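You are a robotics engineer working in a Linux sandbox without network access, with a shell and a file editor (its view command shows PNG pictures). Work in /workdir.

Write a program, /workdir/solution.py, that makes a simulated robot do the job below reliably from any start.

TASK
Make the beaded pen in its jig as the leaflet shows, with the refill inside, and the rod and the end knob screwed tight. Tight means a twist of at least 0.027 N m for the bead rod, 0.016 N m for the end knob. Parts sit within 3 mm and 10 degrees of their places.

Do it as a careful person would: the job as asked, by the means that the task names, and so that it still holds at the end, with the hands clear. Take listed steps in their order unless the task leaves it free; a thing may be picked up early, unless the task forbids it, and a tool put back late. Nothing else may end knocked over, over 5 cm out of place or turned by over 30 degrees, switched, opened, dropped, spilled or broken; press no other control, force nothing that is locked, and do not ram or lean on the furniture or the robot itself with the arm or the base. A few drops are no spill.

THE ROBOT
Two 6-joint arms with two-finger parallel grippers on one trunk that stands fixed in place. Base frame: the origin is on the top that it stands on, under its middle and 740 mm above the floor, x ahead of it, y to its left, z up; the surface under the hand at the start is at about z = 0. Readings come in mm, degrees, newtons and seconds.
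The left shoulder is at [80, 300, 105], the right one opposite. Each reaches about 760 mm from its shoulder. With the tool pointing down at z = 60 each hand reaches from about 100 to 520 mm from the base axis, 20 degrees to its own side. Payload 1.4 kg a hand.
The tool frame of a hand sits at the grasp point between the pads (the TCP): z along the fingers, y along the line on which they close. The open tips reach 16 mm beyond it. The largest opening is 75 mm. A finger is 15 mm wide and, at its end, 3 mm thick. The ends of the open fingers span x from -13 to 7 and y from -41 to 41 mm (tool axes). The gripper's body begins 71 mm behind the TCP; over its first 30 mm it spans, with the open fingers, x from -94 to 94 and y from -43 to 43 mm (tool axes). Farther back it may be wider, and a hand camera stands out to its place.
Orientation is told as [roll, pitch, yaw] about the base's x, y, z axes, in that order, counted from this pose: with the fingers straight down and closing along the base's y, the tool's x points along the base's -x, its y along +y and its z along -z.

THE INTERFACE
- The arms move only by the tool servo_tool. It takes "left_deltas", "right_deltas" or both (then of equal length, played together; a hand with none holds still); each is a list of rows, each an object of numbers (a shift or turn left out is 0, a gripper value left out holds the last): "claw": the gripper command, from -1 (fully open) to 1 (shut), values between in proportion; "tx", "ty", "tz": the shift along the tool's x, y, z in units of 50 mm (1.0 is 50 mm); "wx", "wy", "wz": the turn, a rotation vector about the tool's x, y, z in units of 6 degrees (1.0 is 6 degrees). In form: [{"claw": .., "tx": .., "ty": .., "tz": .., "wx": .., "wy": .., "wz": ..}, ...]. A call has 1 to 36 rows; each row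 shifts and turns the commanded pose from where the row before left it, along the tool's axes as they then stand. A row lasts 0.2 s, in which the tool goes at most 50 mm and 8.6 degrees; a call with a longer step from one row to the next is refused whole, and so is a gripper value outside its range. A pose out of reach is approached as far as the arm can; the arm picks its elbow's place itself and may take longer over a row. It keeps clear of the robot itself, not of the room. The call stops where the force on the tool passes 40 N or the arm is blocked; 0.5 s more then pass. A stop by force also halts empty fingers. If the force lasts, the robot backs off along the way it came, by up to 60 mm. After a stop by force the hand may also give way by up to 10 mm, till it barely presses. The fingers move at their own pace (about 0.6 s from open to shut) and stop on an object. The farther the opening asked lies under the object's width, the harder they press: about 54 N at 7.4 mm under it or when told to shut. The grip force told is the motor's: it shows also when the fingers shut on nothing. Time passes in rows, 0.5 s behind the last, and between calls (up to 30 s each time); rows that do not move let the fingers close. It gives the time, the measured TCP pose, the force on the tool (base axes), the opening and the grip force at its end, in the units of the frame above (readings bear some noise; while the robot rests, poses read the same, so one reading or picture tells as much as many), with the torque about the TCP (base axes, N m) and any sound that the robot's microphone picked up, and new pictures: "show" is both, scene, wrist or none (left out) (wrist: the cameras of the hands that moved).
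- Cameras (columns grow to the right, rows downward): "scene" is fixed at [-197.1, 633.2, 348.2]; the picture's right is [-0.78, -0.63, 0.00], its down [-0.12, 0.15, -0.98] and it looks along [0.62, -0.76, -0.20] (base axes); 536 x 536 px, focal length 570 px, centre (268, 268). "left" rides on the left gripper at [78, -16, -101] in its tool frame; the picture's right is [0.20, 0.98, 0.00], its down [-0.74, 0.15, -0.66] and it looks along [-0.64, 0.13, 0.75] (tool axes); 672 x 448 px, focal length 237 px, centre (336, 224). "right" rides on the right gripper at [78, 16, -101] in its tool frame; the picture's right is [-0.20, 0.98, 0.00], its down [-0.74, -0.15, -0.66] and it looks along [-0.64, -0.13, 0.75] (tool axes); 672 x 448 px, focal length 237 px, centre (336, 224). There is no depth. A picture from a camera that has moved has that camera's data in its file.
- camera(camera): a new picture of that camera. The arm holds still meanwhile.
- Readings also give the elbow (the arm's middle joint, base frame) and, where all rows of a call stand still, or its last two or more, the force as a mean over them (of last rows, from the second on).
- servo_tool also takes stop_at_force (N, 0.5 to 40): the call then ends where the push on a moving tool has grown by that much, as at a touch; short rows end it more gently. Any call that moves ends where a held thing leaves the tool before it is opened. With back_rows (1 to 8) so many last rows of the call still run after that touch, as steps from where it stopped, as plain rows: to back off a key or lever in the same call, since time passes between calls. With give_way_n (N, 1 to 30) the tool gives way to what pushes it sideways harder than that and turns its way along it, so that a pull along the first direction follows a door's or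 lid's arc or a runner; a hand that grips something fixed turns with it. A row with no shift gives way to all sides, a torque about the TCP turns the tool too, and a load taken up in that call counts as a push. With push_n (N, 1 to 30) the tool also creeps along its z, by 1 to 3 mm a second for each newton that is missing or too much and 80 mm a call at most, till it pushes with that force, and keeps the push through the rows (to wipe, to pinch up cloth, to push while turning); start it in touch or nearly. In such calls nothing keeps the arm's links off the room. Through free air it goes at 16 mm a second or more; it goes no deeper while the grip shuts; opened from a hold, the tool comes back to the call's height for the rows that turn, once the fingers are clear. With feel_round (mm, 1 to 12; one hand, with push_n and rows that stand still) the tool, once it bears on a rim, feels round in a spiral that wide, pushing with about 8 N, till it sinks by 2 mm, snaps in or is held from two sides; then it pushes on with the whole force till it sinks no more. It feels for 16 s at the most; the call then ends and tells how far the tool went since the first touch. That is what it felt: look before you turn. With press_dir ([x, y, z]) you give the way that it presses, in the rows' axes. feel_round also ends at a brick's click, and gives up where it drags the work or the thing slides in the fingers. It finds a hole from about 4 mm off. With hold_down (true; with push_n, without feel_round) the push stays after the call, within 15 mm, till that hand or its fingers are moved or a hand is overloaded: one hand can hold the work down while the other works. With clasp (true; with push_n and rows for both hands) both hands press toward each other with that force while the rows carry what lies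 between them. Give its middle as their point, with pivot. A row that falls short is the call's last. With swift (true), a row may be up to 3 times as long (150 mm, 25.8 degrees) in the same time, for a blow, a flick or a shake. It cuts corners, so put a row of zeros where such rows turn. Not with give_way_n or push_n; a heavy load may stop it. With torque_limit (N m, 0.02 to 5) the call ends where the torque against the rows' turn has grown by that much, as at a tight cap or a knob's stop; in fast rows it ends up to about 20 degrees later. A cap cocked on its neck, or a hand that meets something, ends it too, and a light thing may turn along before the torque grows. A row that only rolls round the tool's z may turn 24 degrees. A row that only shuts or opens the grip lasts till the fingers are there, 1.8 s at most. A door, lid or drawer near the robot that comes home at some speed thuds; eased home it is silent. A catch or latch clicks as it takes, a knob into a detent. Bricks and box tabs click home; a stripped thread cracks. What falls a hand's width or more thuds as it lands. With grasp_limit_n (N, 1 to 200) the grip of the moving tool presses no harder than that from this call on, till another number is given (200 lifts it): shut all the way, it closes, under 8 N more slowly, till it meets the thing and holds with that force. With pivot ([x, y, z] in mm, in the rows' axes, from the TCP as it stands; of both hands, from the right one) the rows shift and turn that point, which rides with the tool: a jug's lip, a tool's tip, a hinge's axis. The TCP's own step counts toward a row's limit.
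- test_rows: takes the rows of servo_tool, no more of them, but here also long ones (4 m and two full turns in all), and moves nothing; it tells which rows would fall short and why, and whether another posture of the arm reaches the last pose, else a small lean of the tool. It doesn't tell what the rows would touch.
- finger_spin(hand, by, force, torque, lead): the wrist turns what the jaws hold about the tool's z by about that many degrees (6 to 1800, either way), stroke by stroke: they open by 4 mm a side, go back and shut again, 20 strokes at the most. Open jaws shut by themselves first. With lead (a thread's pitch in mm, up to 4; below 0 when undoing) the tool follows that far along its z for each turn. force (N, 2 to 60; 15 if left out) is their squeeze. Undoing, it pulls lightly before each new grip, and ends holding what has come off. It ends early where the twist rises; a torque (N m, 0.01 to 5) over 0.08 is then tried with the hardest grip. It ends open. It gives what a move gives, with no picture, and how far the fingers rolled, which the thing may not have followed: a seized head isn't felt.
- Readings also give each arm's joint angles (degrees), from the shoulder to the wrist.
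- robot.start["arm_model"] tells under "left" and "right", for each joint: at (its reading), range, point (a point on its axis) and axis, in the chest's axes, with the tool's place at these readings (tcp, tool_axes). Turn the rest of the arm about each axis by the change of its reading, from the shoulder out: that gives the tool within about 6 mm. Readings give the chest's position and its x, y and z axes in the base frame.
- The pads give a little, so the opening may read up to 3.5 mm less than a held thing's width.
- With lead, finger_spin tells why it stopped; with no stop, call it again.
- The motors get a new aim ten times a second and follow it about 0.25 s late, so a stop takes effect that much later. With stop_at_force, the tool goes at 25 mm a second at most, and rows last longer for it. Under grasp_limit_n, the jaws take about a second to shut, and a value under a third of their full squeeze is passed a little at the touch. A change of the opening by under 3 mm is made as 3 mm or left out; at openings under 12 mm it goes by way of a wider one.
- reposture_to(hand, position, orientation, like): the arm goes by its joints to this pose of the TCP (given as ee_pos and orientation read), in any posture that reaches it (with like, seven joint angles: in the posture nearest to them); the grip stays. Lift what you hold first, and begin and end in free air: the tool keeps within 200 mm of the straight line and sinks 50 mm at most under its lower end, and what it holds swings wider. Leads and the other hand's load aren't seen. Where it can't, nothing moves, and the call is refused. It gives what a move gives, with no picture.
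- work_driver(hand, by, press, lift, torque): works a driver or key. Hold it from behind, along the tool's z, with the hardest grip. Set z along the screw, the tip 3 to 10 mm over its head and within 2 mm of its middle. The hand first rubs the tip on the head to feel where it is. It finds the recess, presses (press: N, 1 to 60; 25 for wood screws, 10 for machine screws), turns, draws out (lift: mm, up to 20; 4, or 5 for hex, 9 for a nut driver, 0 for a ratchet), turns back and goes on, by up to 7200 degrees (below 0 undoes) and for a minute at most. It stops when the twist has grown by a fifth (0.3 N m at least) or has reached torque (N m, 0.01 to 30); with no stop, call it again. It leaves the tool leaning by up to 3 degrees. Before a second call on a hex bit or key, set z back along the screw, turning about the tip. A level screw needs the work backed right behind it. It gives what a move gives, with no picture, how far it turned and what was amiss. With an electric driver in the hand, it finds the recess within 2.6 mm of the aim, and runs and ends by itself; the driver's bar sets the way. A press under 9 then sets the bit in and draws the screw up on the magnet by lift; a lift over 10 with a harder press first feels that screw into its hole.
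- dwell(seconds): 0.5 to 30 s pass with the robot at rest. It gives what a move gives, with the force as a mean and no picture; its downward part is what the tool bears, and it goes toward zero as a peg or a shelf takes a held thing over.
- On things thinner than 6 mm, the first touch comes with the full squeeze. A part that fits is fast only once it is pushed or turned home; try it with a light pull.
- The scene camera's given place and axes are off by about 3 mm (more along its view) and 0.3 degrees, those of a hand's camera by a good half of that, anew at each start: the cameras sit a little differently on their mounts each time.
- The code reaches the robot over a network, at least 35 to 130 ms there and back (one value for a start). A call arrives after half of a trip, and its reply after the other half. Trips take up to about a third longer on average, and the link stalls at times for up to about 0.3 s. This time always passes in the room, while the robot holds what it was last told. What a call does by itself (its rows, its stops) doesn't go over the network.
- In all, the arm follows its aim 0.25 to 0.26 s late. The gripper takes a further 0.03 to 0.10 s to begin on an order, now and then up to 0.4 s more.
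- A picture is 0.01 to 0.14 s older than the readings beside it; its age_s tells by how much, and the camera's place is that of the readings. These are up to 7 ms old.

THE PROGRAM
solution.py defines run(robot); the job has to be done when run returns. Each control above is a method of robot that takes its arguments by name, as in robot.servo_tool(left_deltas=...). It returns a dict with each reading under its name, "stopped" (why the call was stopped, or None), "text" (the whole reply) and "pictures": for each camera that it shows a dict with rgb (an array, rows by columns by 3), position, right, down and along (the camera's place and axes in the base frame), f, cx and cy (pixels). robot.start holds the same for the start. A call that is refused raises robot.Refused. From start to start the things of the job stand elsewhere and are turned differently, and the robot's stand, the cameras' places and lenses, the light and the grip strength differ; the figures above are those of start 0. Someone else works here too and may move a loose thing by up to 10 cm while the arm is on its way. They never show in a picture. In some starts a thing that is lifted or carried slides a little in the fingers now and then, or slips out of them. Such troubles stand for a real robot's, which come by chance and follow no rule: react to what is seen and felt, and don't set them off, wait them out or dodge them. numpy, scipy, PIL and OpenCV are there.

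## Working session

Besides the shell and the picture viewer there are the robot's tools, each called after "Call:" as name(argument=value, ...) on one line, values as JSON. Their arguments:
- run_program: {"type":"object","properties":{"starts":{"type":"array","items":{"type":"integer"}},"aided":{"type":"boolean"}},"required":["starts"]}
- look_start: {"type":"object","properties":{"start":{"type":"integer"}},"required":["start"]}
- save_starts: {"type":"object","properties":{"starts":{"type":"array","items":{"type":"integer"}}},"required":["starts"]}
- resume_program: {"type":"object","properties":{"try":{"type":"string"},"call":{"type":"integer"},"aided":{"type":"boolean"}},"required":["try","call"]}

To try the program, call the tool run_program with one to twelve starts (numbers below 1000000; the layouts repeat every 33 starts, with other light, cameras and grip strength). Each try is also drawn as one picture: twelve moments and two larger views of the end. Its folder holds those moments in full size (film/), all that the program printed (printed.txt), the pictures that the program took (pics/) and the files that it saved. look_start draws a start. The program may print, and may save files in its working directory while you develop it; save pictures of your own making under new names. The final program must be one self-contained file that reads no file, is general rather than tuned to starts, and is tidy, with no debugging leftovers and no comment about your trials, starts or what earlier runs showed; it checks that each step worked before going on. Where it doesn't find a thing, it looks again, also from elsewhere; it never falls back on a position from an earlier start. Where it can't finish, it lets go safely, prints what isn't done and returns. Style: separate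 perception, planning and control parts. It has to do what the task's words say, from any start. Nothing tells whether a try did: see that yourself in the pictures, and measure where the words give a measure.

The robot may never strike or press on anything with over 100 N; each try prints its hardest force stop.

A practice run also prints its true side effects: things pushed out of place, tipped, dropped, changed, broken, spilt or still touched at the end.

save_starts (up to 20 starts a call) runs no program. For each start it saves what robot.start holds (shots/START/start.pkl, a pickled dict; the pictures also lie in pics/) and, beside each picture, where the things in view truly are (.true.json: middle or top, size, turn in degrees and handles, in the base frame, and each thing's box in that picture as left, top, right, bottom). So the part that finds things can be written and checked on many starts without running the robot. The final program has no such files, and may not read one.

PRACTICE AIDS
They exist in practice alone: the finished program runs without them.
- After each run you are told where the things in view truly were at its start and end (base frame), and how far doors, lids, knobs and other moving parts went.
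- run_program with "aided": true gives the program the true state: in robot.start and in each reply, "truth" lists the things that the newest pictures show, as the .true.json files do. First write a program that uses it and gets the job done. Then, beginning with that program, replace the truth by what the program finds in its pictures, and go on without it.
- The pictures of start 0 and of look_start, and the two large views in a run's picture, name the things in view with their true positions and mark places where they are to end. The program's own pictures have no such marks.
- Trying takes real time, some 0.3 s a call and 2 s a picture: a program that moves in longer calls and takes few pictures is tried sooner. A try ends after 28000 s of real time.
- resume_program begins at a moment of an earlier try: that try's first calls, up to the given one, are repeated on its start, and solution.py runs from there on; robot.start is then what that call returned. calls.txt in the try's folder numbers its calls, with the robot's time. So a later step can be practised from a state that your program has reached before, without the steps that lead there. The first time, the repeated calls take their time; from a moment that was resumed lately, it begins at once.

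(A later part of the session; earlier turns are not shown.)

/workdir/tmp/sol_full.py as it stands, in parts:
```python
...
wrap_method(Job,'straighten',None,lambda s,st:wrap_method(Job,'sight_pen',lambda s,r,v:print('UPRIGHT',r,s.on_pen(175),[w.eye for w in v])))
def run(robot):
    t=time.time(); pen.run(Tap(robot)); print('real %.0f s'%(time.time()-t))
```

```bash
cd /workdir && sed -n 1560,1925p solution.py
```

```text
        line = shifted(line, np.outer(rise, UP))
        stages = np.concatenate([shifted(line[:1], -HOVER * rotations[:, :, 2]), line,
                                 shifted(line[-1:], -HOVER * rotations[:, :, 2])])
        things = Room(scene, arm, 0, ignore=part).things
        keep = (rise < max(part.shape.width / 2 - 3, 2.5)) & (hand_gaps(line[0], 0, part.balls())[0] > 1.5)
        for stage in stages:
            keep[keep] = (hand_gaps(stage[keep], 0, things).T > [1.5, 5]).all(1)
        if not keep.any():
            continue
        joints, reached = arm.solve(stages[:, keep])
        gaps = Room(scene, arm, 0, ignore=part, alone=True).gaps(joints)
        fine, _, coarse = np.reshape(gaps, (3, len(stages), -1)).min(1)
        score = 0.2 * room[way[keep]] + np.minimum(fine, 4) + 0.3 * np.minimum(coarse, 12)
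        score += 3 * np.abs((rotations[:, :, 1] * ways[way]).sum(1))[keep] - 0.03 * lean_of(tools[keep])
        score[~reached.reshape(len(stages), -1).all(0) | (coarse < 5)] = -np.inf
        if score.max() > best[0]:
            best = score.max(), (arm, *line[[0, -1]][:, keep][:, score.argmax()])
    return best[1]


def settled(part):
    """A part as it comes to rest when it is let go: a little tilt rights itself."""
    return resting(part.shape, part.place, UP) if angle_between(part.axis, UP) < 45 else part


def viewpoints(arm, place, distances, leans, pixels):
    """Motor angles from which a place shows at one of some spots of the picture, counted in focal lengths.

    Also tells the camera's places, and its distances from the place along its axis.
    """
    azimuth, lean, distance, index = grid_of(arm.outward(place) + np.arange(-75, 76, 15), leans, distances,
                                             range(len(pixels))).T
    sights = unit(np.pad(pixels, ((0, 0), (0, 1)), constant_values=1))[index.astype(int)] * distance[:, None]
    rotations = hand_turns(azimuth, lean)
    tools = frame(rotations, place - np.einsum("nab,nb->na", rotations, to_world(arm.calibration.mount, sights)))
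    joints, reached = arm.solve(tools, 3.0)
    return joints[reached], (tools[reached] @ arm.calibration.mount)[:, :3, 3], sights[reached, 2]


def plan_look(scene, arm, place, earlier):
    """A score and motor angles (or None) for a close look at a place on the table, from another side than before."""
    joints, eyes, _ = viewpoints(arm, place, (170, 210, 260), (-20, -10, 0, 10, 20), [(0, -0.3), (0, -0.65)])
    if not len(joints):
        return -np.inf, None
    rays = unit(eyes - place)
    news = np.min([np.linalg.norm(rays - unit(eye - place), axis=1) for eye in earlier] + [np.full(len(rays), 0.8)], 0)
    score = news - np.linalg.norm(eyes - place, axis=1) / 300 + 0.3 * rays[:, 2]
    room = Room(scene, arm, WIDE_OPEN, alone=True)
    score += 0.1 * np.minimum(sight_gaps(eyes, place, room.things[room.things[:, 2] > SLEEVE_TOP]), 5)
    score[room.gap(joints) < 20] = -np.inf
    return score.max(), joints[score.argmax()] if np.isfinite(score.max()) else None


def plan_overview(scene, arm, place, azimuth, lean):
    """Motor angles for a pose of the survey, raised as far as the pen calls for, or None."""
    for rise in (0, 30, 60):
        joints = arm.posed(np.add(place, rise * UP), azimuth, lean + rise / 5)
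        if arm.chain.spare(joints) > 2 and Room(scene, arm, WIDE_OPEN).gap(joints)[0] > 20:
            return joints
    return None


def plan_watch(scene, arm, holder, way):
    """Motor angles from which an arm sees the other one's load well, and is out of the way it will take.

    It looks past its shut fingers, with the side of the picture, which lets it stand close by.
    """
    load = holder.load.moved(holder.tool)
    place = load.at(load.shape.foot)
    joints, eyes, depths = viewpoints(arm, place, (170, 200, 230, 270), (15, 25, 35, 45),
                                      grid_of((-1.05, -0.7, 0.7, 1.05), (-0.3, 0.1)))
    if not len(joints):
        return None
    rim = to_world(holder.load.pose, load.shape.points[load.shape.points[:, 2] < load.shape.foot + 20][::5])
    runs = np.r_[3:60:6, 60:170:15][:, None]
    lines = rim[:, None] + unit(to_local(holder.tool, eyes)[:, None] - rim)[:, :, None] * runs
    beside = np.abs(lines) * [0, 1, 0] + lines * [1, 0, 1] - [0, holder.opening / 2, 0]
    gaps = [solid.distance(beside) for solid in FINGER_SOLIDS] + [solid.distance(lines) - 5 for solid in HAND_SOLIDS]
    seen = 1 - (np.min(gaps, 0) < 1.5).any(-1).mean(-1)
    own = unit((to_world(holder.tool, holder.calibration.mount[:3, 3]) - place)[:2])
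    rays = unit(eyes - place)
    crossing = np.abs(rays[:, 0] * own[1] - rays[:, 1] * own[0])
    score = np.minimum(seen, 0.6) ** 1.5 * np.minimum(crossing, 0.85) / depths
    score *= np.clip(rays[:, 2] / 0.4, 0, 1) ** 0.5  # from above, the plain table is the background
    room = Room(scene, arm, NEARLY_SHUT)
    room.robot = np.vstack([holder.balls(holder.solve(shifted(holder.tool, way))[0][0]), room.robot])
    score[room.gap(joints) < 12] = 0
    return joints[score.argmax()] if score.max() > 0 else None


def plan_side_look(scene, arm, place):
    """Motor angles for a close and nearly level look at a place on the pen, or None."""
    joints, eyes, depths = viewpoints(arm, place, (170, 200, 230, 270), (15, 25, 35, 45),
                                      grid_of((-1.05, -0.7, 0.7, 1.05), (-0.3, 0.1)))
    if not len(joints):
        return None
    score = (1 - np.abs(unit(eyes - place)[:, 2] - 0.25)) / depths * (Room(scene, arm, NEARLY_SHUT).gap(joints) > 15)
    return joints[score.argmax()] if score.max() > 0 else None


def plan_strokes(scene, arms, step):
    """The arm, and its poses along a clockwise arc about the pen, with which a part is best screwed on."""
    plans, offsets = [], np.arange(60, -61, -3)
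    for arm in arms:
        room = Room(scene, arm, step.shape.width + 9, alone=True)
        for lean in (15, 25, 35, 45):
            grip = (step.height + step.shape.grip - 1) * UP
            tools = np.array([tool_pose(grip, arm.outward(grip) + offset, lean, GRIP_SPOT) for offset in offsets])
            good = np.ones(len(tools), bool)
            for stage in (tools, [arm.stand_off(tool) for tool in tools]):
                joints, reached = arm.solve(stage, 3.0)
                good &= reached & (room.gaps(joints)[2] > 8)
            runs = [run[good[run]] for run in np.split(np.arange(len(good)), np.flatnonzero(~good))]
            run = max(runs, key=len)
            plans.append((len(run) - 0.2 * abs(lean - 25) - 0.01 * np.linalg.norm(arm.foot), arm, tools[run]))
    _, arm, tools = max(plans, key=lambda plan: plan[0])
    if len(tools) < 10:
        raise Trouble("no arm can turn the %s on the pen" % step.shape.name)
    return arm, tools
# ======================================================================================
# Control: the arms
# ======================================================================================

class Arm:
    """One arm: its readings, its camera and its moves, in true poses of the world frame."""
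    FINE_JOINTS = np.array([0.02, 1, 0.05, 1, 0.1, 6])  # how readily each joint is used for small corrections

    def __init__(self, robot, side, scene):
        self.robot, self.side, self.scene = robot, side, scene
        self.chain = Chain(robot.start, side)
        self.calibration = Calibration(self.chain)
        self.other = self.load = None
        self.mounts = []
        self.tint = table_tint(robot.start["pictures"][side])
        self.read(robot.start)
        self.aim = self.joints  # the motor angles that the present command is believed to stand for

    def read(self, reading):
        self.reading = reading
        self.joints = self.chain.read(reading, self.side)
        self.opening = reading[self.side + "_opening"]
        self.calibration.follow(self.joints)

    @property
    def tool(self):
        return self.calibration.tools(self.joints)[0]

    @property
    def foot(self):
        return to_world(self.scene.base, self.chain.points[0])

    def foot_balls(self):
        return carried(self.scene.base[None], ARM_FOOT + np.r_[self.chain.points[0, :2], 0, 0])[0]

    def skeleton(self, joints):
        """The places of the joints for rows of motor angles; the calibration holds only towards the hand."""
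        points = self.calibration.skeleton(joints)
        return points + np.array([1, 1, 0.5, 0, 0, 0])[:, None] * (self.foot - points[:, :1])

    def balls(self, joints=None):
        joints = self.joints if joints is None else joints
        riding = np.vstack([hand_balls(self.opening)] + ([self.load.balls()] if self.load else []))
        return np.vstack([link_balls(self.skeleton(joints))[0], carried(self.calibration.tools(joints), riding)[0]])

    def outward(self, point):
        """The azimuth from the arm's foot to a point."""
        return azimuth_of(np.asarray(point) - self.foot)

    def solve(self, poses, spare=2.0):
        """Motor angles for a row of poses, and which of them keep off the ends of the joints."""
        poses = np.reshape(poses, (-1, 4, 4))
        guess = np.tile(Calibration.USUAL_JOINTS.astype(float), (len(poses), 1))
        guess[:, 0] = self.chain.axes[0, 2] * self.outward(poses[:, :3, 3])
        guess[:, 5] = wrap(azimuth_of(-poses[:, :3, 0]) - self.outward(poses[:, :3, 3])) * self.chain.axes[5, 2] / 2
        joints, reached = self.calibration.motors(poses, guess)
        return joints, reached & (self.chain.spare(joints) > spare)

    def posed(self, point, azimuth, lean):
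        """Motor angles for a pose in the base frame, given as for the left arm."""
        sign = 1 if self.side == "left" else -1
        goal = tool_pose(np.multiply(point, [1, sign, 1]), sign * azimuth, lean)
        return self.chain.inverse(goal[None], Calibration.USUAL_JOINTS)[0][0]

    def take_in(self, picture):
        """A view from a picture of this hand's camera, at the pose that the motors tell."""
        told, measured = camera_on_tool(picture, read_pose(self.reading, self.side), self.opening)
        if measured is not None and self.opening > 74 and len(self.mounts) < 9:
            self.mounts.append(measured[:3, 3])
            self.calibration.mount = frame(told[:3, :3], np.median(self.mounts, 0))
        elif not self.mounts:
            self.calibration.mount = told
        view = View(picture, self.tool @ self.calibration.mount, self.tint)
        view.joints, view.slack, view.tool = self.joints, self.calibration.slack, self.tool
        return view.behind([to_world(view.tool, piece) for piece in hand_pieces(self.opening)[:7]])

    def snap(self):
        return self.take_in(self.robot.camera(camera=self.side)["pictures"][self.side])

    def look(self):
        """A view whose pose is registered to the boards, with both hands hidden in it."""
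        view = self.snap()
        self.calibration.register(view)
        return view.behind([to_world(view.tool, piece) for piece in hand_pieces(self.opening)[:7]]
                           + [to_world(self.other.tool, piece) for piece in hand_pieces(self.other.opening)])

    def send(self, rows, **options):
        """Plays rows; tells whether they ran to their end."""
        for first in range(0, len(rows), 36):
            try:
                reply = self.robot.servo_tool(**{self.side + "_deltas": rows[first:first + 36]}, **options)
            except self.robot.Refused as refusal:
                self.aim = self.joints
                raise Trouble("a move was refused (%s)" % refusal)
            self.read(reply)
            self.other.read(reply)
            if reply["stopped"] or np.abs(self.joints - self.aim).max() > 6 and first + 36 >= len(rows):
                self.aim = self.joints
                return False
        return True

    def rows_along(self, path, speed, spin=36.0):
        """Rows that follow a path of motor angles, easing in and out, at mm and degrees a second."""
        path = np.vstack([self.aim, path])
        poses = self.chain.forward(path)[0]
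        steps = pose_error(poses[1:], poses[:-1])
        times = np.max([np.linalg.norm(steps[:, :3], axis=1) / speed, np.linalg.norm(steps[:, 3:], axis=1) / spin,
                        np.abs(np.diff(path, axis=0)).max(1) / (1.5 * spin)], 0)
        clock = np.r_[0, np.cumsum(times + 1e-9)]
        count = int(clock[-1] / 0.2) + (3 if clock[-1] > 0.6 else 1)
        shares = np.minimum(np.minimum(np.arange(count), np.arange(count)[::-1]) + 1, 3 if count > 5 else 1)
        marks = np.r_[0, np.cumsum(shares)] / shares.sum() * clock[-1]
        poses = self.chain.forward(np.column_stack([np.interp(marks, clock, column) for column in path.T]))[0]
        moves = np.linalg.inv(poses[:-1]) @ poses[1:]
        values = np.hstack([moves[:, :3, 3] / 50, turn_vector(moves[:, :3, :3]) / 6])
        self.aim = path[-1]
        return [dict(zip(("tx", "ty", "tz", "wx", "wy", "wz"), row)) for row in values.tolist()]

    def rows_through(self, poses, speed, spin=36.0):
        joints, reached = self.solve(poses, 0.5)
        if not reached.all():
            raise Trouble("a place is out of the %s arm's reach" % self.side)
        return self.rows_along(joints, speed, spin)

    def rows_to(self, goal, speed=40.0):
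        return self.rows_through(between(self.calibration.tools(self.aim)[0], goal, GRIP_SPOT), speed)

    def move(self, rows, trust=0.4):
        """Plays rows in free air, and learns from where they end how the command has drifted."""
        if not self.send(rows):
            raise Trouble("the %s arm was stopped on its way" % self.side)
        self.aim = self.aim + trust * (self.joints - self.aim)

    def travel(self, joints, opening=None):
        """Sets the fingers, and goes round what is in the way to some motor angles."""
        room = Room(self.scene, self, self.opening if opening is None else opening, self.load)
        rows = [] if opening is None else [{"claw": 1 - opening / 37.5}, {}]
        for leg in free_path(room, self.chain, self.joints, joints):
            rows += self.rows_along(leg, 130 if self.load else 190)
        self.move(rows + [{}] * max(0, 4 - len(rows)))

    def slide(self, goal, speed=40.0, trust=0.4):
        self.move(self.rows_to(goal, speed), trust)

    def reach_for(self, goal, speed=35.0):
        """Slides towards a pose as far as the arm reaches and nothing stops it."""
        joints, reached = self.solve(between(self.calibration.tools(self.aim)[0], goal, GRIP_SPOT, 1.0), 0.5)
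        self.send(self.rows_along(np.vstack([self.aim, joints[:np.cumprod(reached).sum()]]), speed))

    def settle(self, point, spot, tolerance, tries=6):
        """Brings a spot of the tool the last few millimetres to a point; tells the miss that is left.

        The joints stick and have play, so as few as will do are swung out a little and brought in anew.
        """
        for attempt in range(tries + 1):
            miss = point - to_world(self.tool, spot)
            if np.linalg.norm(miss / tolerance) < 1 + 0.1 * attempt or attempt == tries:
                return miss
            places = self.calibration.tools(self.joints + 0.01 * np.eye(6)) @ np.r_[spot, 1]
            effects = (places[:, :3] - to_world(self.tool, spot)).T / 0.01
            change = self.FINE_JOINTS * np.linalg.lstsq(effects * self.FINE_JOINTS, miss, rcond=None)[0]
            needed = np.linalg.norm(effects * change / np.reshape(tolerance, (-1, 1)), axis=0)
            used = needed >= min(0.6, needed.max())
            goal = self.aim + used * (change - 0.4 * np.clip(change, -0.35, 0.35))
            outswing = goal + used * np.where(np.abs(effects[2]) > 0.5, np.sign(effects[2]), -np.sign(change)) * 0.8
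            self.move(self.rows_along(outswing, 100) + [{}] + self.rows_along(goal, 100), 0)

    def dipped(self, depth):
        """Motor angles that lower the hand by the shoulder alone; one joint moves truer than several."""
        shoulder = np.eye(6)[1]
        return self.aim - depth * shoulder / self.chain.jacobian(self.aim)[1][0, 2, 1]

    def fingers(self, opening, force=None):
        """Opens the fingers to a width, or shuts them with a force."""
        options = {} if force is None else {"grasp_limit_n": force}
        self.send([{"claw": 1 - opening / 37.5}, {}], **options)

    def grips(self, shape):
        """Whether the fingers stand as they would on a part of some shape."""
        return max(1.0, shape.width - 3.8) < self.opening < shape.width + 1.2

    def stand_off(self, pose):
        """The pose from which the hand closes in on another: straight back if the arm can, or else more level."""
        poses = shifted(pose, HOVER * unit([slant * pose[:3, 0] - pose[:3, 2] for slant in (0, 0.3, 0.7, 1.2)]))
        joints, reached = self.solve(poses, 1.5)
        return poses[reached.argmax() if reached.any() else self.chain.spare(joints).argmax()]

    def withdraw(self):
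        self.slide(self.stand_off(self.tool), 60)

    def let_go(self):
        width, self.load = self.load.shape.width, None
        self.fingers(width + 7)
        self.withdraw()


# ======================================================================================
# Control: the job
# ======================================================================================

REST = ((220, 330, 180), 0, 10)  # poses in the base frame, as for the left arm: place, azimuth and lean
FIRST_RISE = ((375, 300, 150), 0, 3)
SURVEY = [((220, 230, 195), -25, 10), ((310, 330, 170), -70, 10), ((250, 120, 180), -45, 12),
          ((165, 110, 160), -10, 0), ((320, 70, 175), -15, 22), ((330, 310, 170), 5, 18), ((170, 330, 150), 10, 0)]
PATCHES = grid_of([-90, 70], [-300, -100, 100, 300], [0])
CARRY_FORCE = 10.0
ENTRY_DEPTH = 6.0  # how far a part goes on before it is checked
TRIES = 10


class Bench:
    """Finds the station and the loose parts with the hands' cameras, and keeps the scene up to date."""

    def __init__(self, robot):
        self.robot, self.scene = robot, Scene(pen_with([]))
        self.arms = [Arm(robot, side, self.scene) for side in ("left", "right")]
        self.arms[0].other, self.arms[1].other = self.arms[::-1]

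    def rest(self, arm):
        joints = arm.posed(*REST)
        if np.abs(arm.joints - joints).max() > 3:
            arm.travel(joints)

    def survey(self):
        """Calibrates both arms on the boards, and finds the leaflet and the loose parts."""
        for arm in self.arms:
            arm.take_in(self.robot.start["pictures"][arm.side])
            arm.move(sum((arm.rows_along(joint_line(arm.aim, arm.posed(*pose)), 120)
                          for pose in (FIRST_RISE, SURVEY[0])), []))
        views = [view for arm in self.arms for view in self.calibrate(arm)]
        self.scene.base = find_base([arm.calibration for arm in self.arms])
        self.scene.leaflet = Leaflet(find_leaflet(views))
        self.scene.parts = [Part(ROD, np.r_[ROD_STAND, BOARD_TOP]), Part(REFILL, np.r_[SLEEVE, BOARD_TOP])]
        self.note(find_parts(self.screened(views), *self.bounds()))

    def calibrate(self, arm):
        """Takes a round of views with an arm, and a higher one if the first shows too little of the boards."""
        views = []
        for rise in (0, 40):
            for place, azimuth, lean in SURVEY:
                joints = arm.posed(place + rise * UP, azimuth, lean + rise / 4)
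                arm.move(arm.rows_along(joint_line(arm.aim, joints), 190))
                views.append(arm.snap())
            arm.move(arm.rows_along(joint_line(arm.aim, arm.posed(*REST)), 190))
            arm.calibration.begin(views)
            if sum(view.screws for view in views) >= 12:
                return [view for view in views if view.screws]
```

```bash
cd /workdir && cat lab.py; cat off.py; cat tmp/modes.txt; cat tmp/dry.py | head -60
```

```text
"""dev helpers around pen.py"""
import sys,os,pickle,time,glob; sys.path.insert(0,'/workdir')
import pen
from pen import *
np.set_printoptions(precision=2,suppress=True,linewidth=220)
SHAPES={s.name:s for s in (TEAL,PURPLE,PINK,YELLOW,OTHER,SPACER,KNOB,ROD,REFILL)}
def _shape(n): return SHAPES[n]
Shape.__reduce_ex__=lambda s,p:(_shape,(s.name,)) if SHAPES.get(s.name) is s else object.__reduce_ex__(s,p)
def _vget(v):
    d=dict(v.__dict__); d['rgb']=v.rgb.astype(np.uint8); d['hidden']=np.packbits(v.hidden); return d
def _vset(v,d):
    v.__dict__.update(d); v.rgb=v.rgb.astype(np.float32); v.hidden=np.unpackbits(d['hidden']).reshape(v.rgb.shape[:2])
def _vcopy(v):
    w=View.__new__(View); w.__dict__.update(v.__dict__); return w
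View.__getstate__=_vget; View.__setstate__=_vset; View.__copy__=_vcopy
T0=time.time(); LIMIT=[1000]
class Tap:
    """counts calls, keeps the truth"""
    def __init__(s,robot):
        s._r=robot; s.start=dict(robot.start); s.Refused=robot.Refused; s.n=0; s.truth=robot.start.get('truth'); s.last=robot.start; s.O=None
        rod=[t for t in things(s.truth) if t['name']=='bead rod']
        if rod: s.O=np.round((np.array(rod[0]['centre'])*[1,1,0]-[0,200,0])/10)*10
    def __getattr__(s,k):
        if k.startswith('_'): raise AttributeError(k)
        f=getattr(s._r,k)
        def g(**kw):
            if s.n>LIMIT[0]: raise SystemExit('call guard')
            r=f(**kw); s.n+=1
            if r.get('truth'): s.truth=r['truth']
            if k!='camera':
                s.last=r
                odd=[l for l in r['text'].split('\n') if not l.startswith(('t:','left_','right_','chest ','left joints allow','right joints allow'))]
                if odd or r.get('stopped'): print('   [%d] %s'%(s.n,' | '.join(odd).replace('; the commanded pose is now the measured one','')[:200]))
            return r
        return g
    def __getstate__(s): return {'n':s.n,'truth':s.truth,'O':s.O,'start0':{k:v for k,v in s.__dict__.get('start',{}).items() if k!='pictures'}}
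    def __setstate__(s,d): s.__dict__.update(d)
def things(t):
    if isinstance(t,dict):
        if 'things' in t: return t['things']
        return [x for v in t.values() for x in things(v)]
    return list(t or [])
KEEP=[True]
_look=Arm.look
def look(s):
    T=s.tool; v=_look(s); v.side=s.side; v.load=s.load; v.other=(s.other.tool,s.other.opening,s.other.load); v.opening=s.opening; v.pen=s.scene.pen; v.base=s.scene.base; v.n=s.robot.n; v.truth=s.robot.truth; v.O=s.robot.O
    v.jump=pose_error(v.tool,T)
    if KEEP[0]:
        os.makedirs('views',exist_ok=True); pickle.dump(v,open('views/%03d_%s.pkl'%(s.robot.n,s.side[0]),'wb'))
    return v
Arm.look=look
def rundir(run): return glob.glob('/workdir/runs/%s*'%run)[0]
def load_view(p): return pickle.load(open(p,'rb'))
def views(run,pat=''): return [load_view(p) for p in sorted(glob.glob(rundir(run)+'/views/%s*.pkl'%pat))]
def rect(v,c,w,h,res=12,axis=UP,lines=5,label='',parts=()):
    """picture on the plane through c that holds axis and faces the camera"""
    c=np.array(c,float); n=v.eye-c; u=unit(np.cross(axis,n))
    X,Z=np.meshgrid(np.arange(-w,w,1/res),np.arange(h,-h,-1/res))
    im=np.clip(v.sample(v.project(c+X[...,None]*u+Z[...,None]*axis))*1.3,0,255).astype(np.uint8).copy()
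    nn=np.cross(u,axis)
    for part in parts:
        for pc in part.shape.pieces:
            P,px,_=outline(v,part,pc); r=v.ray(px); q=v.eye+r*(((c-v.eye)@nn)/(r@nn))[:,None]-c
            for a,o in zip(q,v.open_at(px)): cv2.circle(im,(int((a@u+w)*res),int((h-a@axis)*res)),0,(0,255,0) if o else (255,0,0),-1)
    if lines:
      for x in range(-(w//lines)*lines,w,lines): cv2.line(im,(int((x+w)*res),0),(int((x+w)*res),8 if x else 20),(0,255,255),1)
      for z in range(int(np.ceil((c[2]-h)/lines))*lines,int(c[2]+h),lines):
        y=int((h-(z-c[2]))*res); cv2.line(im,(0,y),(12,y),(0,255,255),1); cv2.putText(im,str(z),(14,y+4),0,0.4,(0,255,255),1)
    cv2.putText(im,label+' el%.0f'%(90-angle_between(n,UP)),(40,34),0,0.45,(255,255,255),1)
    return im
def tr(R,*names):
    print('   TRUE',' | '.join('%s %s y%d t%d'%(t['name'],(np.array(t['centre'])-R.O).astype(int),t['yaw'],t['tilt']) for t in things(R.truth) if any(n in t['name'] for n in names)))
def save(job,*x):
    pickle.dump((job,)+x,open('state_%d.pkl'%job.robot.n,'wb')); print('state',job.robot.n)
def restore(robot,run,n):
    x=pickle.load(open(rundir(run)+'/state_%d.pkl'%n,'rb')); R=x[0].robot; R._r=robot
    if robot: R.start=robot.start; R.Refused=robot.Refused; R.last=robot.start
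    return x
_send=Arm.send
VERB=[1.5]
def send(self,rows,**o):
    aim=self.aim; ok=_send(self,rows,**o); d=self.joints-aim
    if np.abs(d).max()>VERB[0]: print('   [%d] %s off aim'%(self.robot.n,self.side),d,'rows',len(rows),'F',self.reading[self.side+'_ft_force'])
    return ok
Arm.send=send
_settle=Arm.settle
def settle(s,*a,**k):
    n=s.robot.n; m=_settle(s,*a,**k); print('   settle x%d'%(s.robot.n-n),m); return m
Arm.settle=settle
_sight=Job.sight
def sight(s,arm):
    l0=arm.load; r=_sight(s,arm); l=arm.load.moved(arm.tool); f=l.at(l.shape.foot); p=s.on_pen(f[2])
    print('   [%d] sight inhand'%s.robot.n,arm.load.place-l0.place,'%.1fdeg'%angle_between(arm.load.axis,l0.axis),'foot',f,'off',(f-p)[:2],'pen tilt %.1f'%angle_between(s.pen_axis,UP),'' if r else 'NOPEN'); return r
Job.sight=sight
def wrap_method(cls,name,after=None,before=None):
    f=getattr(cls,name)
    def g(s,*a,**k):
        if before: before(s,*a,**k)
        r=f(s,*a,**k)
        if after: after(s,r,*a,**k)
        return r
    setattr(cls,name,g)
def desc(p): return '%s %s%s'%(p.shape.name[:6],p.place.round(1),'' if p.axis[2]>.999 else ' t%.0f/%.0f'%(angle_between(p.axis,UP),azimuth_of(p.axis)))
TN={'teal bead':TEAL,'purple bead':PURPLE,'pink bead':PINK,'yellow bead':YELLOW,'white bead':OTHER,'orange bead':OTHER,'spacer bead':SPACER,'end knob':KNOB}
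def compare(job,T):
    R=job.robot
    if R.O is None: return
    out=[]; ps=[p for p in job.scene.parts if p.shape not in(ROD,REFILL)]
    for t in T:
        if t['name'] not in TN: continue
        c=np.array(t['centre'])-R.O; p=min(ps,key=lambda p:np.linalg.norm(p.place-c),default=None)
        if p is None or np.linalg.norm(p.place-c)>6: out.append('MISSED %s %s'%(t['name'],c)); continue
        ps.remove(p); a=angle_between(p.axis,UP); da=min(abs(a-t['tilt']),abs(180-a-t['tilt']) if p.shape.either_way_up else 999)
        if p.shape is not TN[t['name']] or np.linalg.norm(p.place-c)>2.2 or da>8: out.append('OFF %s %s t%d as %s'%(t['name'],c,t['tilt'],desc(p)))
    print('survey',out,'extra',[desc(p) for p in ps])
SEEN={}
def all_truth(s,v):
    for t in things(s.robot.truth):
        if not any(k[0]==t['name'] and np.linalg.norm(np.subtract(k[1],t['centre']))<4 for k in SEEN): SEEN[t['name'],tuple(t['centre'])]=t
wrap_method(Arm,'snap',all_truth)
def _cal(s,r,arm):
    print('screws',arm.side,[v.screws for v in ALL[-1]],'mounts',len(arm.mounts),np.std(arm.mounts,0) if arm.mounts else '')
    pickle.dump((ALL[-1],arm.calibration),open('survey_%s.pkl'%arm.side,'wb'))
ALL=[]
wrap_method(Calibration,'begin',None,lambda s,v:ALL.append(v))
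wrap_method(Bench,'calibrate',_cal)
wrap_method(Bench,'survey',lambda s,r:(compare(s,list(SEEN.values())),save(s)))
wrap_method(Job,'pick',lambda s,a,g,p:print('   grip %.1f %.0fN'%(a.opening,a.reading[a.side+'_grip_force']),a.load.place),lambda s,g,p:print('[%d] PICK'%s.robot.n,desc(p),g.arm.side,'%.1f lean %.0f open %.0f'%(g.score,lean_of(g.tool),g.opening)))
wrap_method(Job,'height_on_pen',lambda s,h,st,v:print('   [%d] height'%s.robot.n,h and round(h-st.height,2)))
wrap_method(Bench,'note',None,lambda s,ps:s.robot.n>36 and print('   [%d] note'%s.robot.n,[desc(p) for p in ps]))
for n in('search','examine','put_down','recover','relay','screw'):
    wrap_method(Job,n,None,lambda s,*a,n=n:print('[%d] %s'%(s.robot.n,n.upper())))
"""offline jobs from saved starts"""
from lab import *
import json
NAMES={'teal bead':TEAL,'purple bead':PURPLE,'pink bead':PINK,'yellow bead':YELLOW,'white bead':OTHER,'orange bead':OTHER,'spacer bead':SPACER,'end knob':KNOB,'bead rod':ROD,'ink refill':REFILL}
class Fake:
    class Refused(Exception): pass
    def __init__(s,st): s.start=st; s.n=0
def truth(s):
    T={}
    for q in (s,s+33,s+66):
      if not os.path.exists(f'/workdir/shots/{q}'): continue
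      for c in ['scene','left','right']:
        for o in json.load(open(f'/workdir/shots/{q}/pics/000_{c}.true.json'))['things']:
            if not any(k[0]==o['name'] and np.linalg.norm(np.subtract(k[1],o['centre']))<4 for k in T): T[(o['name'],tuple(o['centre']))]=o
      break
    return list(T.values())
def offline(s,seed=0):
    rnd=np.random.default_rng(seed+s)
    job=Job(Fake(pickle.load(open(f'/workdir/shots/{s}/start.pkl','rb')))); T=truth(s)
    ref=[o for o in T if o['name']=='bead rod']
    O=np.round((np.array(ref[0]['centre'])*[1,1,0]-[0,200,0])/10)*10 if ref else np.round(np.array([o for o in T if o['name']=='pen barrel'][0]['centre'])*[1,1,0]/10)*10
    job.O=O; job.scene.base=frame(position=-O)
    for a in job.arms:
        a.calibration.placement=frame(position=-O); a.take_in(job.robot.start['pictures'][a.side]); a.joints=a.aim=a.posed(*REST)
    for o in T:
        c=np.array(o['centre'])-O
        if o['name']=='leaflet':
            R=turn([0,0,wrap(o['yaw']+90) if abs(wrap(o['yaw']+90))<40 else wrap(o['yaw']-90) if abs(wrap(o['yaw']-90))<40 else o['yaw']]); job.scene.leaflet=Leaflet(frame(R,c*[1,1,0]-R@[96,0,0]))
        if o['name'] in NAMES:
            sh=NAMES[o['name']]; t=o['tilt'] if o['tilt']>5 else 0
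            ax=turn(heading(rnd.uniform(0,360))*t)@UP
            if sh.either_way_up and ax[2]<0: ax=-ax
            if sh in(ROD,REFILL): p=Part(sh,np.r_[ROD_STAND if sh is ROD else SLEEVE,8.])
            else: p=resting(sh,c,ax,PEG_TOP if c[2]>18.5 else None) if not(sh is SPACER and t) else Part(sh,c,ax)
            job.scene.parts.append(p)
    return job
{}
import sys; sys.path.insert(0,'/workdir')
import pickle,runpy,os
st=pickle.load(open('/workdir/shots/11/start.pkl','rb'))
class F:
    start=st
    def servo_tool(s,**k): return st
    def camera(s,camera): return {'pictures':{camera:None}}
os.chdir('/workdir/tmp')
runpy.run_path('/workdir/solution.py')['run'](F())
```

```bash
cd /workdir && sed -n 143,335p solution.py; sed -n 1925,2135p solution.py
```

```text
# ======================================================================================
# What the station, the parts and the hands are like
# ======================================================================================

BOARD_TOP = 8.0
BOARDS = [(0, 200, 40, 75), (0, 0, 40, 40), (0, -210, 72, 72)]  # middle and half sizes
SCREWS = np.array([[x + i * (a - 7), y + k * (b - 7), BOARD_TOP + 0.3]
                   for x, y, a, b in BOARDS for i in (-1, 1) for k in (-1, 1)])
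PEGS = np.array([[x, y - 210] for x in (-45, 0, 45) for y in (-45, 0, 45)] + [[0, 245]], float)
PEG_RADIUS, PEG_TOP, PIN_TOP = 4.0, 17.0, 25.0
SLEEVE, SLEEVE_TOP = np.array([0.0, 155.0]), 30.0
ROD_STAND = np.array([0.0, 200.0])
SOCKET_TOP, BARREL_TOP = 44.0, 79.0
FAR = 40.0  # gaps wider than this are not told apart


def column_of_balls(radius, low, high, x=0.0, y=0.0):
    return np.array([[x, y, z, radius] for z in np.linspace(low, high, int((high - low) / max(radius, 3)) + 2)])


def ring_of_balls(reach, z, radius, x=0.0, y=0.0):
    return np.array([np.r_[reach * heading(azimuth) + [x, y, z], radius] for azimuth in range(0, 360, 45)])


def board_rim(offset, height, count):
    run = np.linspace(-1, 1, count)
    return np.array([[x + i * (a + offset), y + k * (b + offset), height] for x, y, a, b in BOARDS
                     for t in run for s in (-1, 1) for i, k in ((t, s), (s, t))])


FIXTURES = np.vstack(
    [balls for x, y in PEGS for balls in (column_of_balls(PEG_RADIUS, 10, PEG_TOP - PEG_RADIUS, x, y),
                                          ring_of_balls(PEG_RADIUS - 1, PEG_TOP - 1, 1, x, y),
                                          column_of_balls(1.3, PEG_TOP + 2, PIN_TOP - 1.3, x, y))]
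    + [np.pad(board_rim(-2, BOARD_TOP - 2, 20), ((0, 0), (0, 1)), constant_values=2),
       column_of_balls(9, 10, SLEEVE_TOP - 6, *SLEEVE), column_of_balls(17, 10, SOCKET_TOP - 10),
       column_of_balls(7, SOCKET_TOP, BARREL_TOP - 9)])


PEG_BODIES = [body_of_revolution(profile, 8) + np.r_[peg, 0] for peg in PEGS
              for profile in ([(PEG_RADIUS, BOARD_TOP), (PEG_RADIUS, PEG_TOP)], [(1, PEG_TOP), (1, PIN_TOP)])]


@dataclass(eq=False)
class Piece:
    """A convex piece about the z axis, from pairs of radius and height.

    Its outline shows as far as it slopes towards the axis by no more than `ends`: 1 for all of it.
    """
    colour: str
    profile: list
    ends: float = 1.0

    def __post_init__(self):
        self.points = body_of_revolution(self.profile, 32)

    def raised(self, rise, ends=1.0):
        return Piece(self.colour, [(r, z + rise) for r, z in self.profile], min(ends, self.ends))


@dataclass(eq=False)
class Shape:
    """A round part: the pieces of its outline, balls that cover it, where it is held, and at what tilts it rests."""
    name: str
    pieces: list
    balls: np.ndarray = None
    grips: tuple = (0.0,)
    width: float = 3.0
    tilts: tuple = (0, 90)
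    is_ball: bool = False
    either_way_up: bool = False

    def __post_init__(self):
        self.colour, self.grip = self.pieces[0].colour, self.grips[0]
        self.askew = 0.41 if self.is_ball else 0.0  # the sine of the angle by which a grip may be off square
        self.points = np.vstack([piece.points for piece in self.pieces])
        self.foot, self.height = self.points[:, 2].min(), np.ptp(self.points[:, 2])


@dataclass(eq=False)
class Part:
    """A shape at a place: in the world, or in the tool frame while a hand holds it."""
    shape: Shape
    place: np.ndarray
    axis: np.ndarray = field(default_factory=UP.copy)
    examined: bool = False
    views: list = field(default_factory=list)

    @property
    def pose(self):
        return frame(axes_along(self.axis), self.place)

    def at(self, height):
        return self.place + height * self.axis

    def moved(self, pose):
        return Part(self.shape, to_world(pose, self.place), pose[:3, :3] @ self.axis)

    def balls(self):
        return np.column_stack([to_world(self.pose, self.shape.balls[:, :3]), self.shape.balls[:, 3]])

    def bodies(self):
        return [to_world(self.pose, piece.points) for piece in self.shape.pieces]


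@dataclass
class Scene:
    """All that is known to stand about: the pen so far, the loose parts, the leaflet and the robot's base."""
    pen: Part
    parts: list = field(default_factory=list)
    leaflet: object = None
    base: np.ndarray = None

    def things(self):
        return self.parts + [self.pen]


def bead_shape(name, colour, radius, height):
    half_axis = height / 2 / np.sqrt(1 - (MOUTH / radius) ** 2)
    angles = np.linspace(-1, 1, 13) * np.arccos(MOUTH / radius)
    profile = list(zip(radius * np.cos(angles), half_axis * np.sin(angles)))
    return Shape(name + " bead", [Piece(colour, profile)], np.array([[0, 0, 0, radius]]),
                 width=2 * radius, tilts=(0, 18, 60, 90), is_ball=True, either_way_up=True)


def shaft(low, high):
    return Piece(None, [(ROD_RADIUS, low), (ROD_RADIUS, high)], ends=0.15)


MOUTH, ROD_RADIUS, ROD_LENGTH, CAP_HEIGHT, REFILL_LENGTH = 3.1, 1.5, 100.0, 16.5, 62.0
TEAL, PURPLE = bead_shape("teal", "teal", 8.0, 14.0), bead_shape("purple", "purple", 8.0, 14.0)
YELLOW, PINK = bead_shape("yellow", "gold", 8.0, 14.0), bead_shape("pink", "pink", 10.4, 20.0)
OTHER = bead_shape("other", "grey", 8.0, 14.0)
SPACER = Shape("spacer bead", [Piece("gold", [(6.0, -2.5), (6.0, 2.5)])], ring_of_balls(3.6, 0, 2.5),
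               width=12, tilts=(0, 18, 40, 90), either_way_up=True)
KNOB = Shape("end knob", [Piece("gold", [(6.0, -6.5), (6.0, 2.5), (5.2, 4.9), (3.3, 6.5)])],
             np.vstack([ring_of_balls(3, -3.5, 3), [0, 0, 0.5, 6]]), grips=(2.0,), width=12)
CAP = Piece("gold", [(7.0, 0.0), (7.0, 15.0), (6.0, CAP_HEIGHT)])
ROD = Shape("bead rod", [CAP, shaft(22, ROD_LENGTH - 2)],
            np.vstack([column_of_balls(7, 7, 10), column_of_balls(1.6, 18, ROD_LENGTH - 1.5)]),
            grips=(45, 30, 65, 85))
PLUG = Piece("blue", [(1.5, 49.5), (1.5, REFILL_LENGTH)])
PLUG_END = Piece("blue", [(1.5, REFILL_LENGTH - 5.5), (1.5, REFILL_LENGTH)])
REFILL = Shape("refill", [PLUG, Piece(None, [(0.4, 0.0), (1.5, 4.0), (1.5, 49.0)], ends=0.15)],
               column_of_balls(1.6, 1.6, REFILL_LENGTH - 1.5), grips=(56, 44, 32, 20), tilts=(90,))
NECK = Piece("gold", [(3.5, 74.8), (3.5, BARREL_TOP - 0.4), (3.1, BARREL_TOP)])
BARREL_PIVOT = np.array([0.0, 0.0, 26.0])  # the barrel sits loosely in its jig and rocks about this point
REFILL_SEAT, ROD_SEAT = 23.0, 74.0
ROD_TOP = ROD_SEAT + ROD_LENGTH
LEAFLET = np.array([[x, y, z] for y in (-210, 210) for x, z in ((0, 0), (0, 6), (135, 265), (193, 0))], float)


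@dataclass
class Thread:
    """How far a part sinks as it is screwed on, the turn that takes, and the squeezes to run and tighten it."""
    travel: float
    turn: float
    running: float
    tightening: float


@dataclass
class Step:
    """A step of the leaflet: a part goes on over the top of the pen, and its origin ends at some height."""
    shape: Shape
    top: float
    height: float
    thread: Thread = None

    @property
    def loose_height(self):
        return self.height + (self.thread.travel if self.thread else 0.0)


def leaflet_steps():
    steps = [Step(REFILL, BARREL_TOP, REFILL_SEAT),
             Step(ROD, REFILL_SEAT + REFILL_LENGTH, ROD_SEAT, Thread(2.2, 1300, 10, 40))]
    level = ROD_SEAT + CAP_HEIGHT
    for bead in (TEAL, SPACER, PINK, SPACER, YELLOW, SPACER, PURPLE):
        steps.append(Step(bead, ROD_TOP, level - bead.foot))
        level += bead.height
    return steps + [Step(KNOB, ROD_TOP, level + 1 - KNOB.foot, Thread(3.0, 2300, 5, 14))]


def pen_with(steps):
    """The pen as one part, after some steps."""
    pieces = [NECK] + [PLUG.raised(REFILL_SEAT, 0.15)] * len(steps)
    if len(steps) > 1:
        pieces = [step.shape.pieces[0].raised(step.height, 0.6) for step in steps[1:]]
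        level = pieces[-1].points[:, 2].max()
        pieces += [shaft(level + 1, ROD_TOP - 1)] * (steps[-1].shape is not KNOB)
                return [view for view in views if view.screws]
        raise Failure("the %s camera does not find the boards" % arm.side)

    def bounds(self):
        left, right = (arm.foot[:2] for arm in self.arms)
        return right + [0, -180], left + [540, 180]

    def screened(self, views):
        """The views with those things hidden that could be mistaken for loose parts."""
        screens = [self.scene.leaflet.corners, body_of_revolution([(8, 40), (8, BARREL_TOP + 3)], 8)]
        foot = box_corners([-42, -106, 0], [42, 106, 5]), body_of_revolution([(48, 0), (48, 140)], 12)
        screens += [to_world(self.scene.base, body + arm.chain.points[0] * [1, 1, 0])
                    for arm in self.arms for body in foot]
        screens += self.scene.pen.bodies() + [part.bodies()[0] for part in self.scene.parts if part.shape is ROD]
        return [view.behind(view.screens + screens) for view in views]

    def note(self, parts):
        """Takes newly measured parts into the scene, in place of what was known there."""
        self.scene.parts = [old for old in self.scene.parts
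                            if all(np.linalg.norm(old.place - new.place) > 9 for new in parts)] + parts

    def known(self, shape):
        return [part for part in self.scene.parts if part.shape is shape]

    def looks_at(self, place, count):
        """Close views of a place on the table from several sides."""
        views = []
        for _ in range(count):
            plans = [(plan_look(self.scene, arm, place, [view.eye for view in views]), arm) for arm in self.arms]
            (_, joints), arm = max(plans, key=lambda plan: plan[0][0])
            if joints is not None:
                self.rest(arm.other)
                arm.travel(joints, NEARLY_SHUT)
                views.append(arm.look())
        return views

    def looks_round(self):
        """Views of the whole table."""
        views = []
        for arm in self.arms:
            self.rest(arm.other)
            for joints in (plan_overview(self.scene, arm, *pose) for pose in SURVEY):
                if joints is not None:
                    arm.travel(joints, NEARLY_SHUT)
                    views.append(arm.look())
        return views

    def spot(self, shape, views, low, high):
        """Takes in what some views show within bounds; tells whether a part of a shape is known then."""
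        if shape in (ROD, REFILL):
            self.note(find_stick(self.screened(views), shape, low, high))
        else:
            self.note(find_parts(self.screened(views), low, high))
        return bool(self.known(shape))

    def spot_near(self, shape, place, count):
        return self.spot(shape, self.looks_at(place, count), place[:2] - 120, place[:2] + 120)

    def search(self, shape, place):
        """Looks for a part round the place where it was last, from high above, and closely, patch by patch."""
        patches = [] if place is None else [place]
        if shape in LOOSE_SHAPES and patches and self.spot_near(shape, patches.pop(), 4):
            return
        if self.spot(shape, self.looks_round(), *self.bounds()):  # first for a stick, which may stand in the way
            return
        if any(self.spot_near(shape, patch, 3) for patch in chain(patches, PATCHES)):
            return
        raise Failure("the %s is nowhere to be seen" % shape.name)

    def examine(self, part):
        """Measures afresh, from close by, what lies where a part is thought to be."""
        middle = part.at(part.shape.pieces[0].points[:, 2].mean())
        views = self.looks_at(middle, 3)
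        self.scene.parts.remove(part)
        self.spot(part.shape, views, middle[:2] - 30, middle[:2] + 30)
        for seen in self.scene.parts:
            seen.examined |= np.linalg.norm(seen.at(seen.shape.pieces[0].points[:, 2].mean()) - middle) < 30


class Job(Bench):
    """Carries out the steps of the leaflet."""

    def __init__(self, robot):
        super().__init__(robot)
        self.done = []
        self.pen_axis = UP
        self.last_seen = None  # where the part of the present step was last
        self.lifted = False  # whether that part has been lifted and not put down again
        self.misses = 0  # how often that part has failed to go on as it is held
        self.heights = []  # how high that part has stood on its thread

    # ---- taking and putting down

    def fetch(self, step):
        """The arm that holds the part of a step, so that it can go on the pen."""
        seat = pen_seat(step)
        for arm in self.arms:
            if arm.load and plan_hold(self.scene, arm, arm.load, seat):
                return arm
            if arm.load:
                self.put_down(arm)
        for _ in range(TRIES):
            if not self.known(step.shape):
                self.search(step.shape, self.last_seen)
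            self.scene.pen = pen_with(self.done)
            plans = [(plan_pick(self.scene, self.arms, part, seat), part) for part in self.known(step.shape)]
            grasp, part = max(plans, key=lambda plan: plan[0].score if plan[0] else -np.inf)
            self.last_seen = part.place
            if not part.examined and (grasp is None or part.axis[2] < 0.99):
                self.examine(part)
            elif grasp:
                return self.pick(grasp, part)
            else:
                self.relay(step.shape, seat)
        raise Trouble("the %s does not come to lie so that it can be taken" % step.shape.name)

    def relay(self, shape, seat):
        """Puts a part that lies awkwardly down in a better way."""
        for part in self.known(shape):
            plan = plan_relay(self.scene, self.arms, part, seat)
            if plan:
                return self.put_down(self.pick(plan[0], part), [plan[1]])
        for part in self.known(shape):
            plan = plan_shove(self.scene, self.arms, part)
            if plan:
                return self.shove(part, *plan)
        raise Failure("no hand can get at the %s where it lies" % shape.name)

    def shove(self, part, arm, start, end):
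        """Pushes a part with the shut fingertips, and looks where it has got to."""
        self.rest(arm.other)
        arm.travel(arm.solve(shifted(start, -HOVER * start[:3, 2]))[0][0], 0)
        arm.look()
        arm.slide(shifted(start, -8 * start[:3, 2]), 60)
        arm.look()
        arm.slide(start)
        arm.slide(end, 15, 0)
        arm.slide(shifted(end, -HOVER * end[:3, 2]))
        self.last_seen = part.place = part.place + (end - start)[:3, 3] * 0.75
        self.examine(part)

    def follow(self, arm, part, doubt):
        """Brings a part's place up to date with a look from an arm; tells the view, if the part showed in it."""
        view = arm.look().between_fingers(arm.tool).up_to(part.place, PEG_BODIES)
        seen = measure([view], part, [doubt, doubt, 0.2], 0)
        if seen:
            part.place = seen.place
        return seen and view

    def hover(self, grasp, part):
        """Stands a hand back from a part, and makes sure that the part is there and is what it was taken for."""
        arm = grasp.arm
        self.rest(arm.other)
        arm.travel(arm.solve(shifted(grasp.tool, -HOVER * grasp.tool[:3, 2]))[0][0], max(grasp.opening, 30))
        view = self.follow(arm, part, 2.5)
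        self.scene.parts.remove(part)
        if view is None:
            raise Trouble("the %s is not where it was" % part.shape.name)
        seen = second_look(view, part)
        self.scene.parts.append(seen)
        if seen.shape is not part.shape or abs(seen.axis @ part.axis) < 0.9:
            raise Trouble("the %s looks different from close by" % part.shape.name)
        return seen

    def pick(self, grasp, part):
        """Takes a part and lifts it; tells the arm that holds it."""
        arm, planned = grasp.arm, part.place
        part = self.hover(grasp, part)
        goal = shifted(grasp.tool, (part.place - planned) * [1, 1, 0])
        arm.fingers(grasp.opening)
        arm.slide(shifted(goal, -8 * goal[:3, 2]), 60)
        arm.slide(goal)
        view = self.follow(arm, part, 1.5)
        if view and part.shape.is_ball:
            part.axis = with_bore(part.views + [view], part).axis
        arm.settle(to_world(grasp.tool, GRIP_SPOT) + (part.place - planned) * [1, 1, 0], GRIP_SPOT, [0.8, 0.8, 0.9])
        arm.fingers(0, CARRY_FORCE)
        if not arm.grips(part.shape):
            arm.fingers(grasp.opening)
            arm.withdraw()
            self.examine(part)
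            raise Trouble("the fingers did not shut on the %s" % part.shape.name)
        part.place = between_pads(arm.tool, part)
        self.follow(arm, part, 1.5)
        load = part.moved(np.linalg.inv(arm.tool))
        arm.load = Part(part.shape, load.place, load.axis * np.sign(load.axis @ grasp.load.axis))
        self.scene.parts.remove(part)
        self.lifted, self.misses = True, 0
        arm.slide(shifted(arm.tool, 40 * UP), 50)
        return arm

    def put_down(self, arm, seats=()):
        """Sets an arm's load down on the table, upright if it can."""
        shape = arm.load.shape
        self.rest(arm.other)
        for seat in chain(seats, table_seats(self.scene, arm, shape, shape.tilts)):
            hold = plan_hold(self.scene, arm, arm.load, seat)
            if hold:
                break
        else:
            raise Failure("the %s cannot be put down" % shape.name)
        arm.travel(arm.solve(presenting(arm.load, seat.entry, hold.azimuth, seat.axis))[0][0])
        arm.look()
        arm.slide(presenting(arm.load, seat.end + (hold.short - 0.5) * UP, hold.azimuth, seat.axis), 25)
        part = settled(Part(shape, seat.end, seat.axis))
        self.scene.parts.append(part)
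        self.lifted, self.last_seen = False, part.place
        arm.let_go()
        return part

    # ---- putting a part on the pen
```

```bash
cd /workdir && sed 's/^def run(robot):/LIMIT[0]={249:200}.get(START,1000)\ndef run(robot):/' tmp/sol_full.py > solution.py && tail -5 solution.py
```

```text
wrap_method(Job,'straighten',None,lambda s,st:wrap_method(Job,'sight_pen',lambda s,r,v:print('UPRIGHT',r,s.on_pen(175),[w.eye for w in v])))
LIMIT[0]={249:200}.get(START,1000)
def run(robot):
    t=time.time(); pen.run(Tap(robot)); print('real %.0f s'%(time.time()-t))
```

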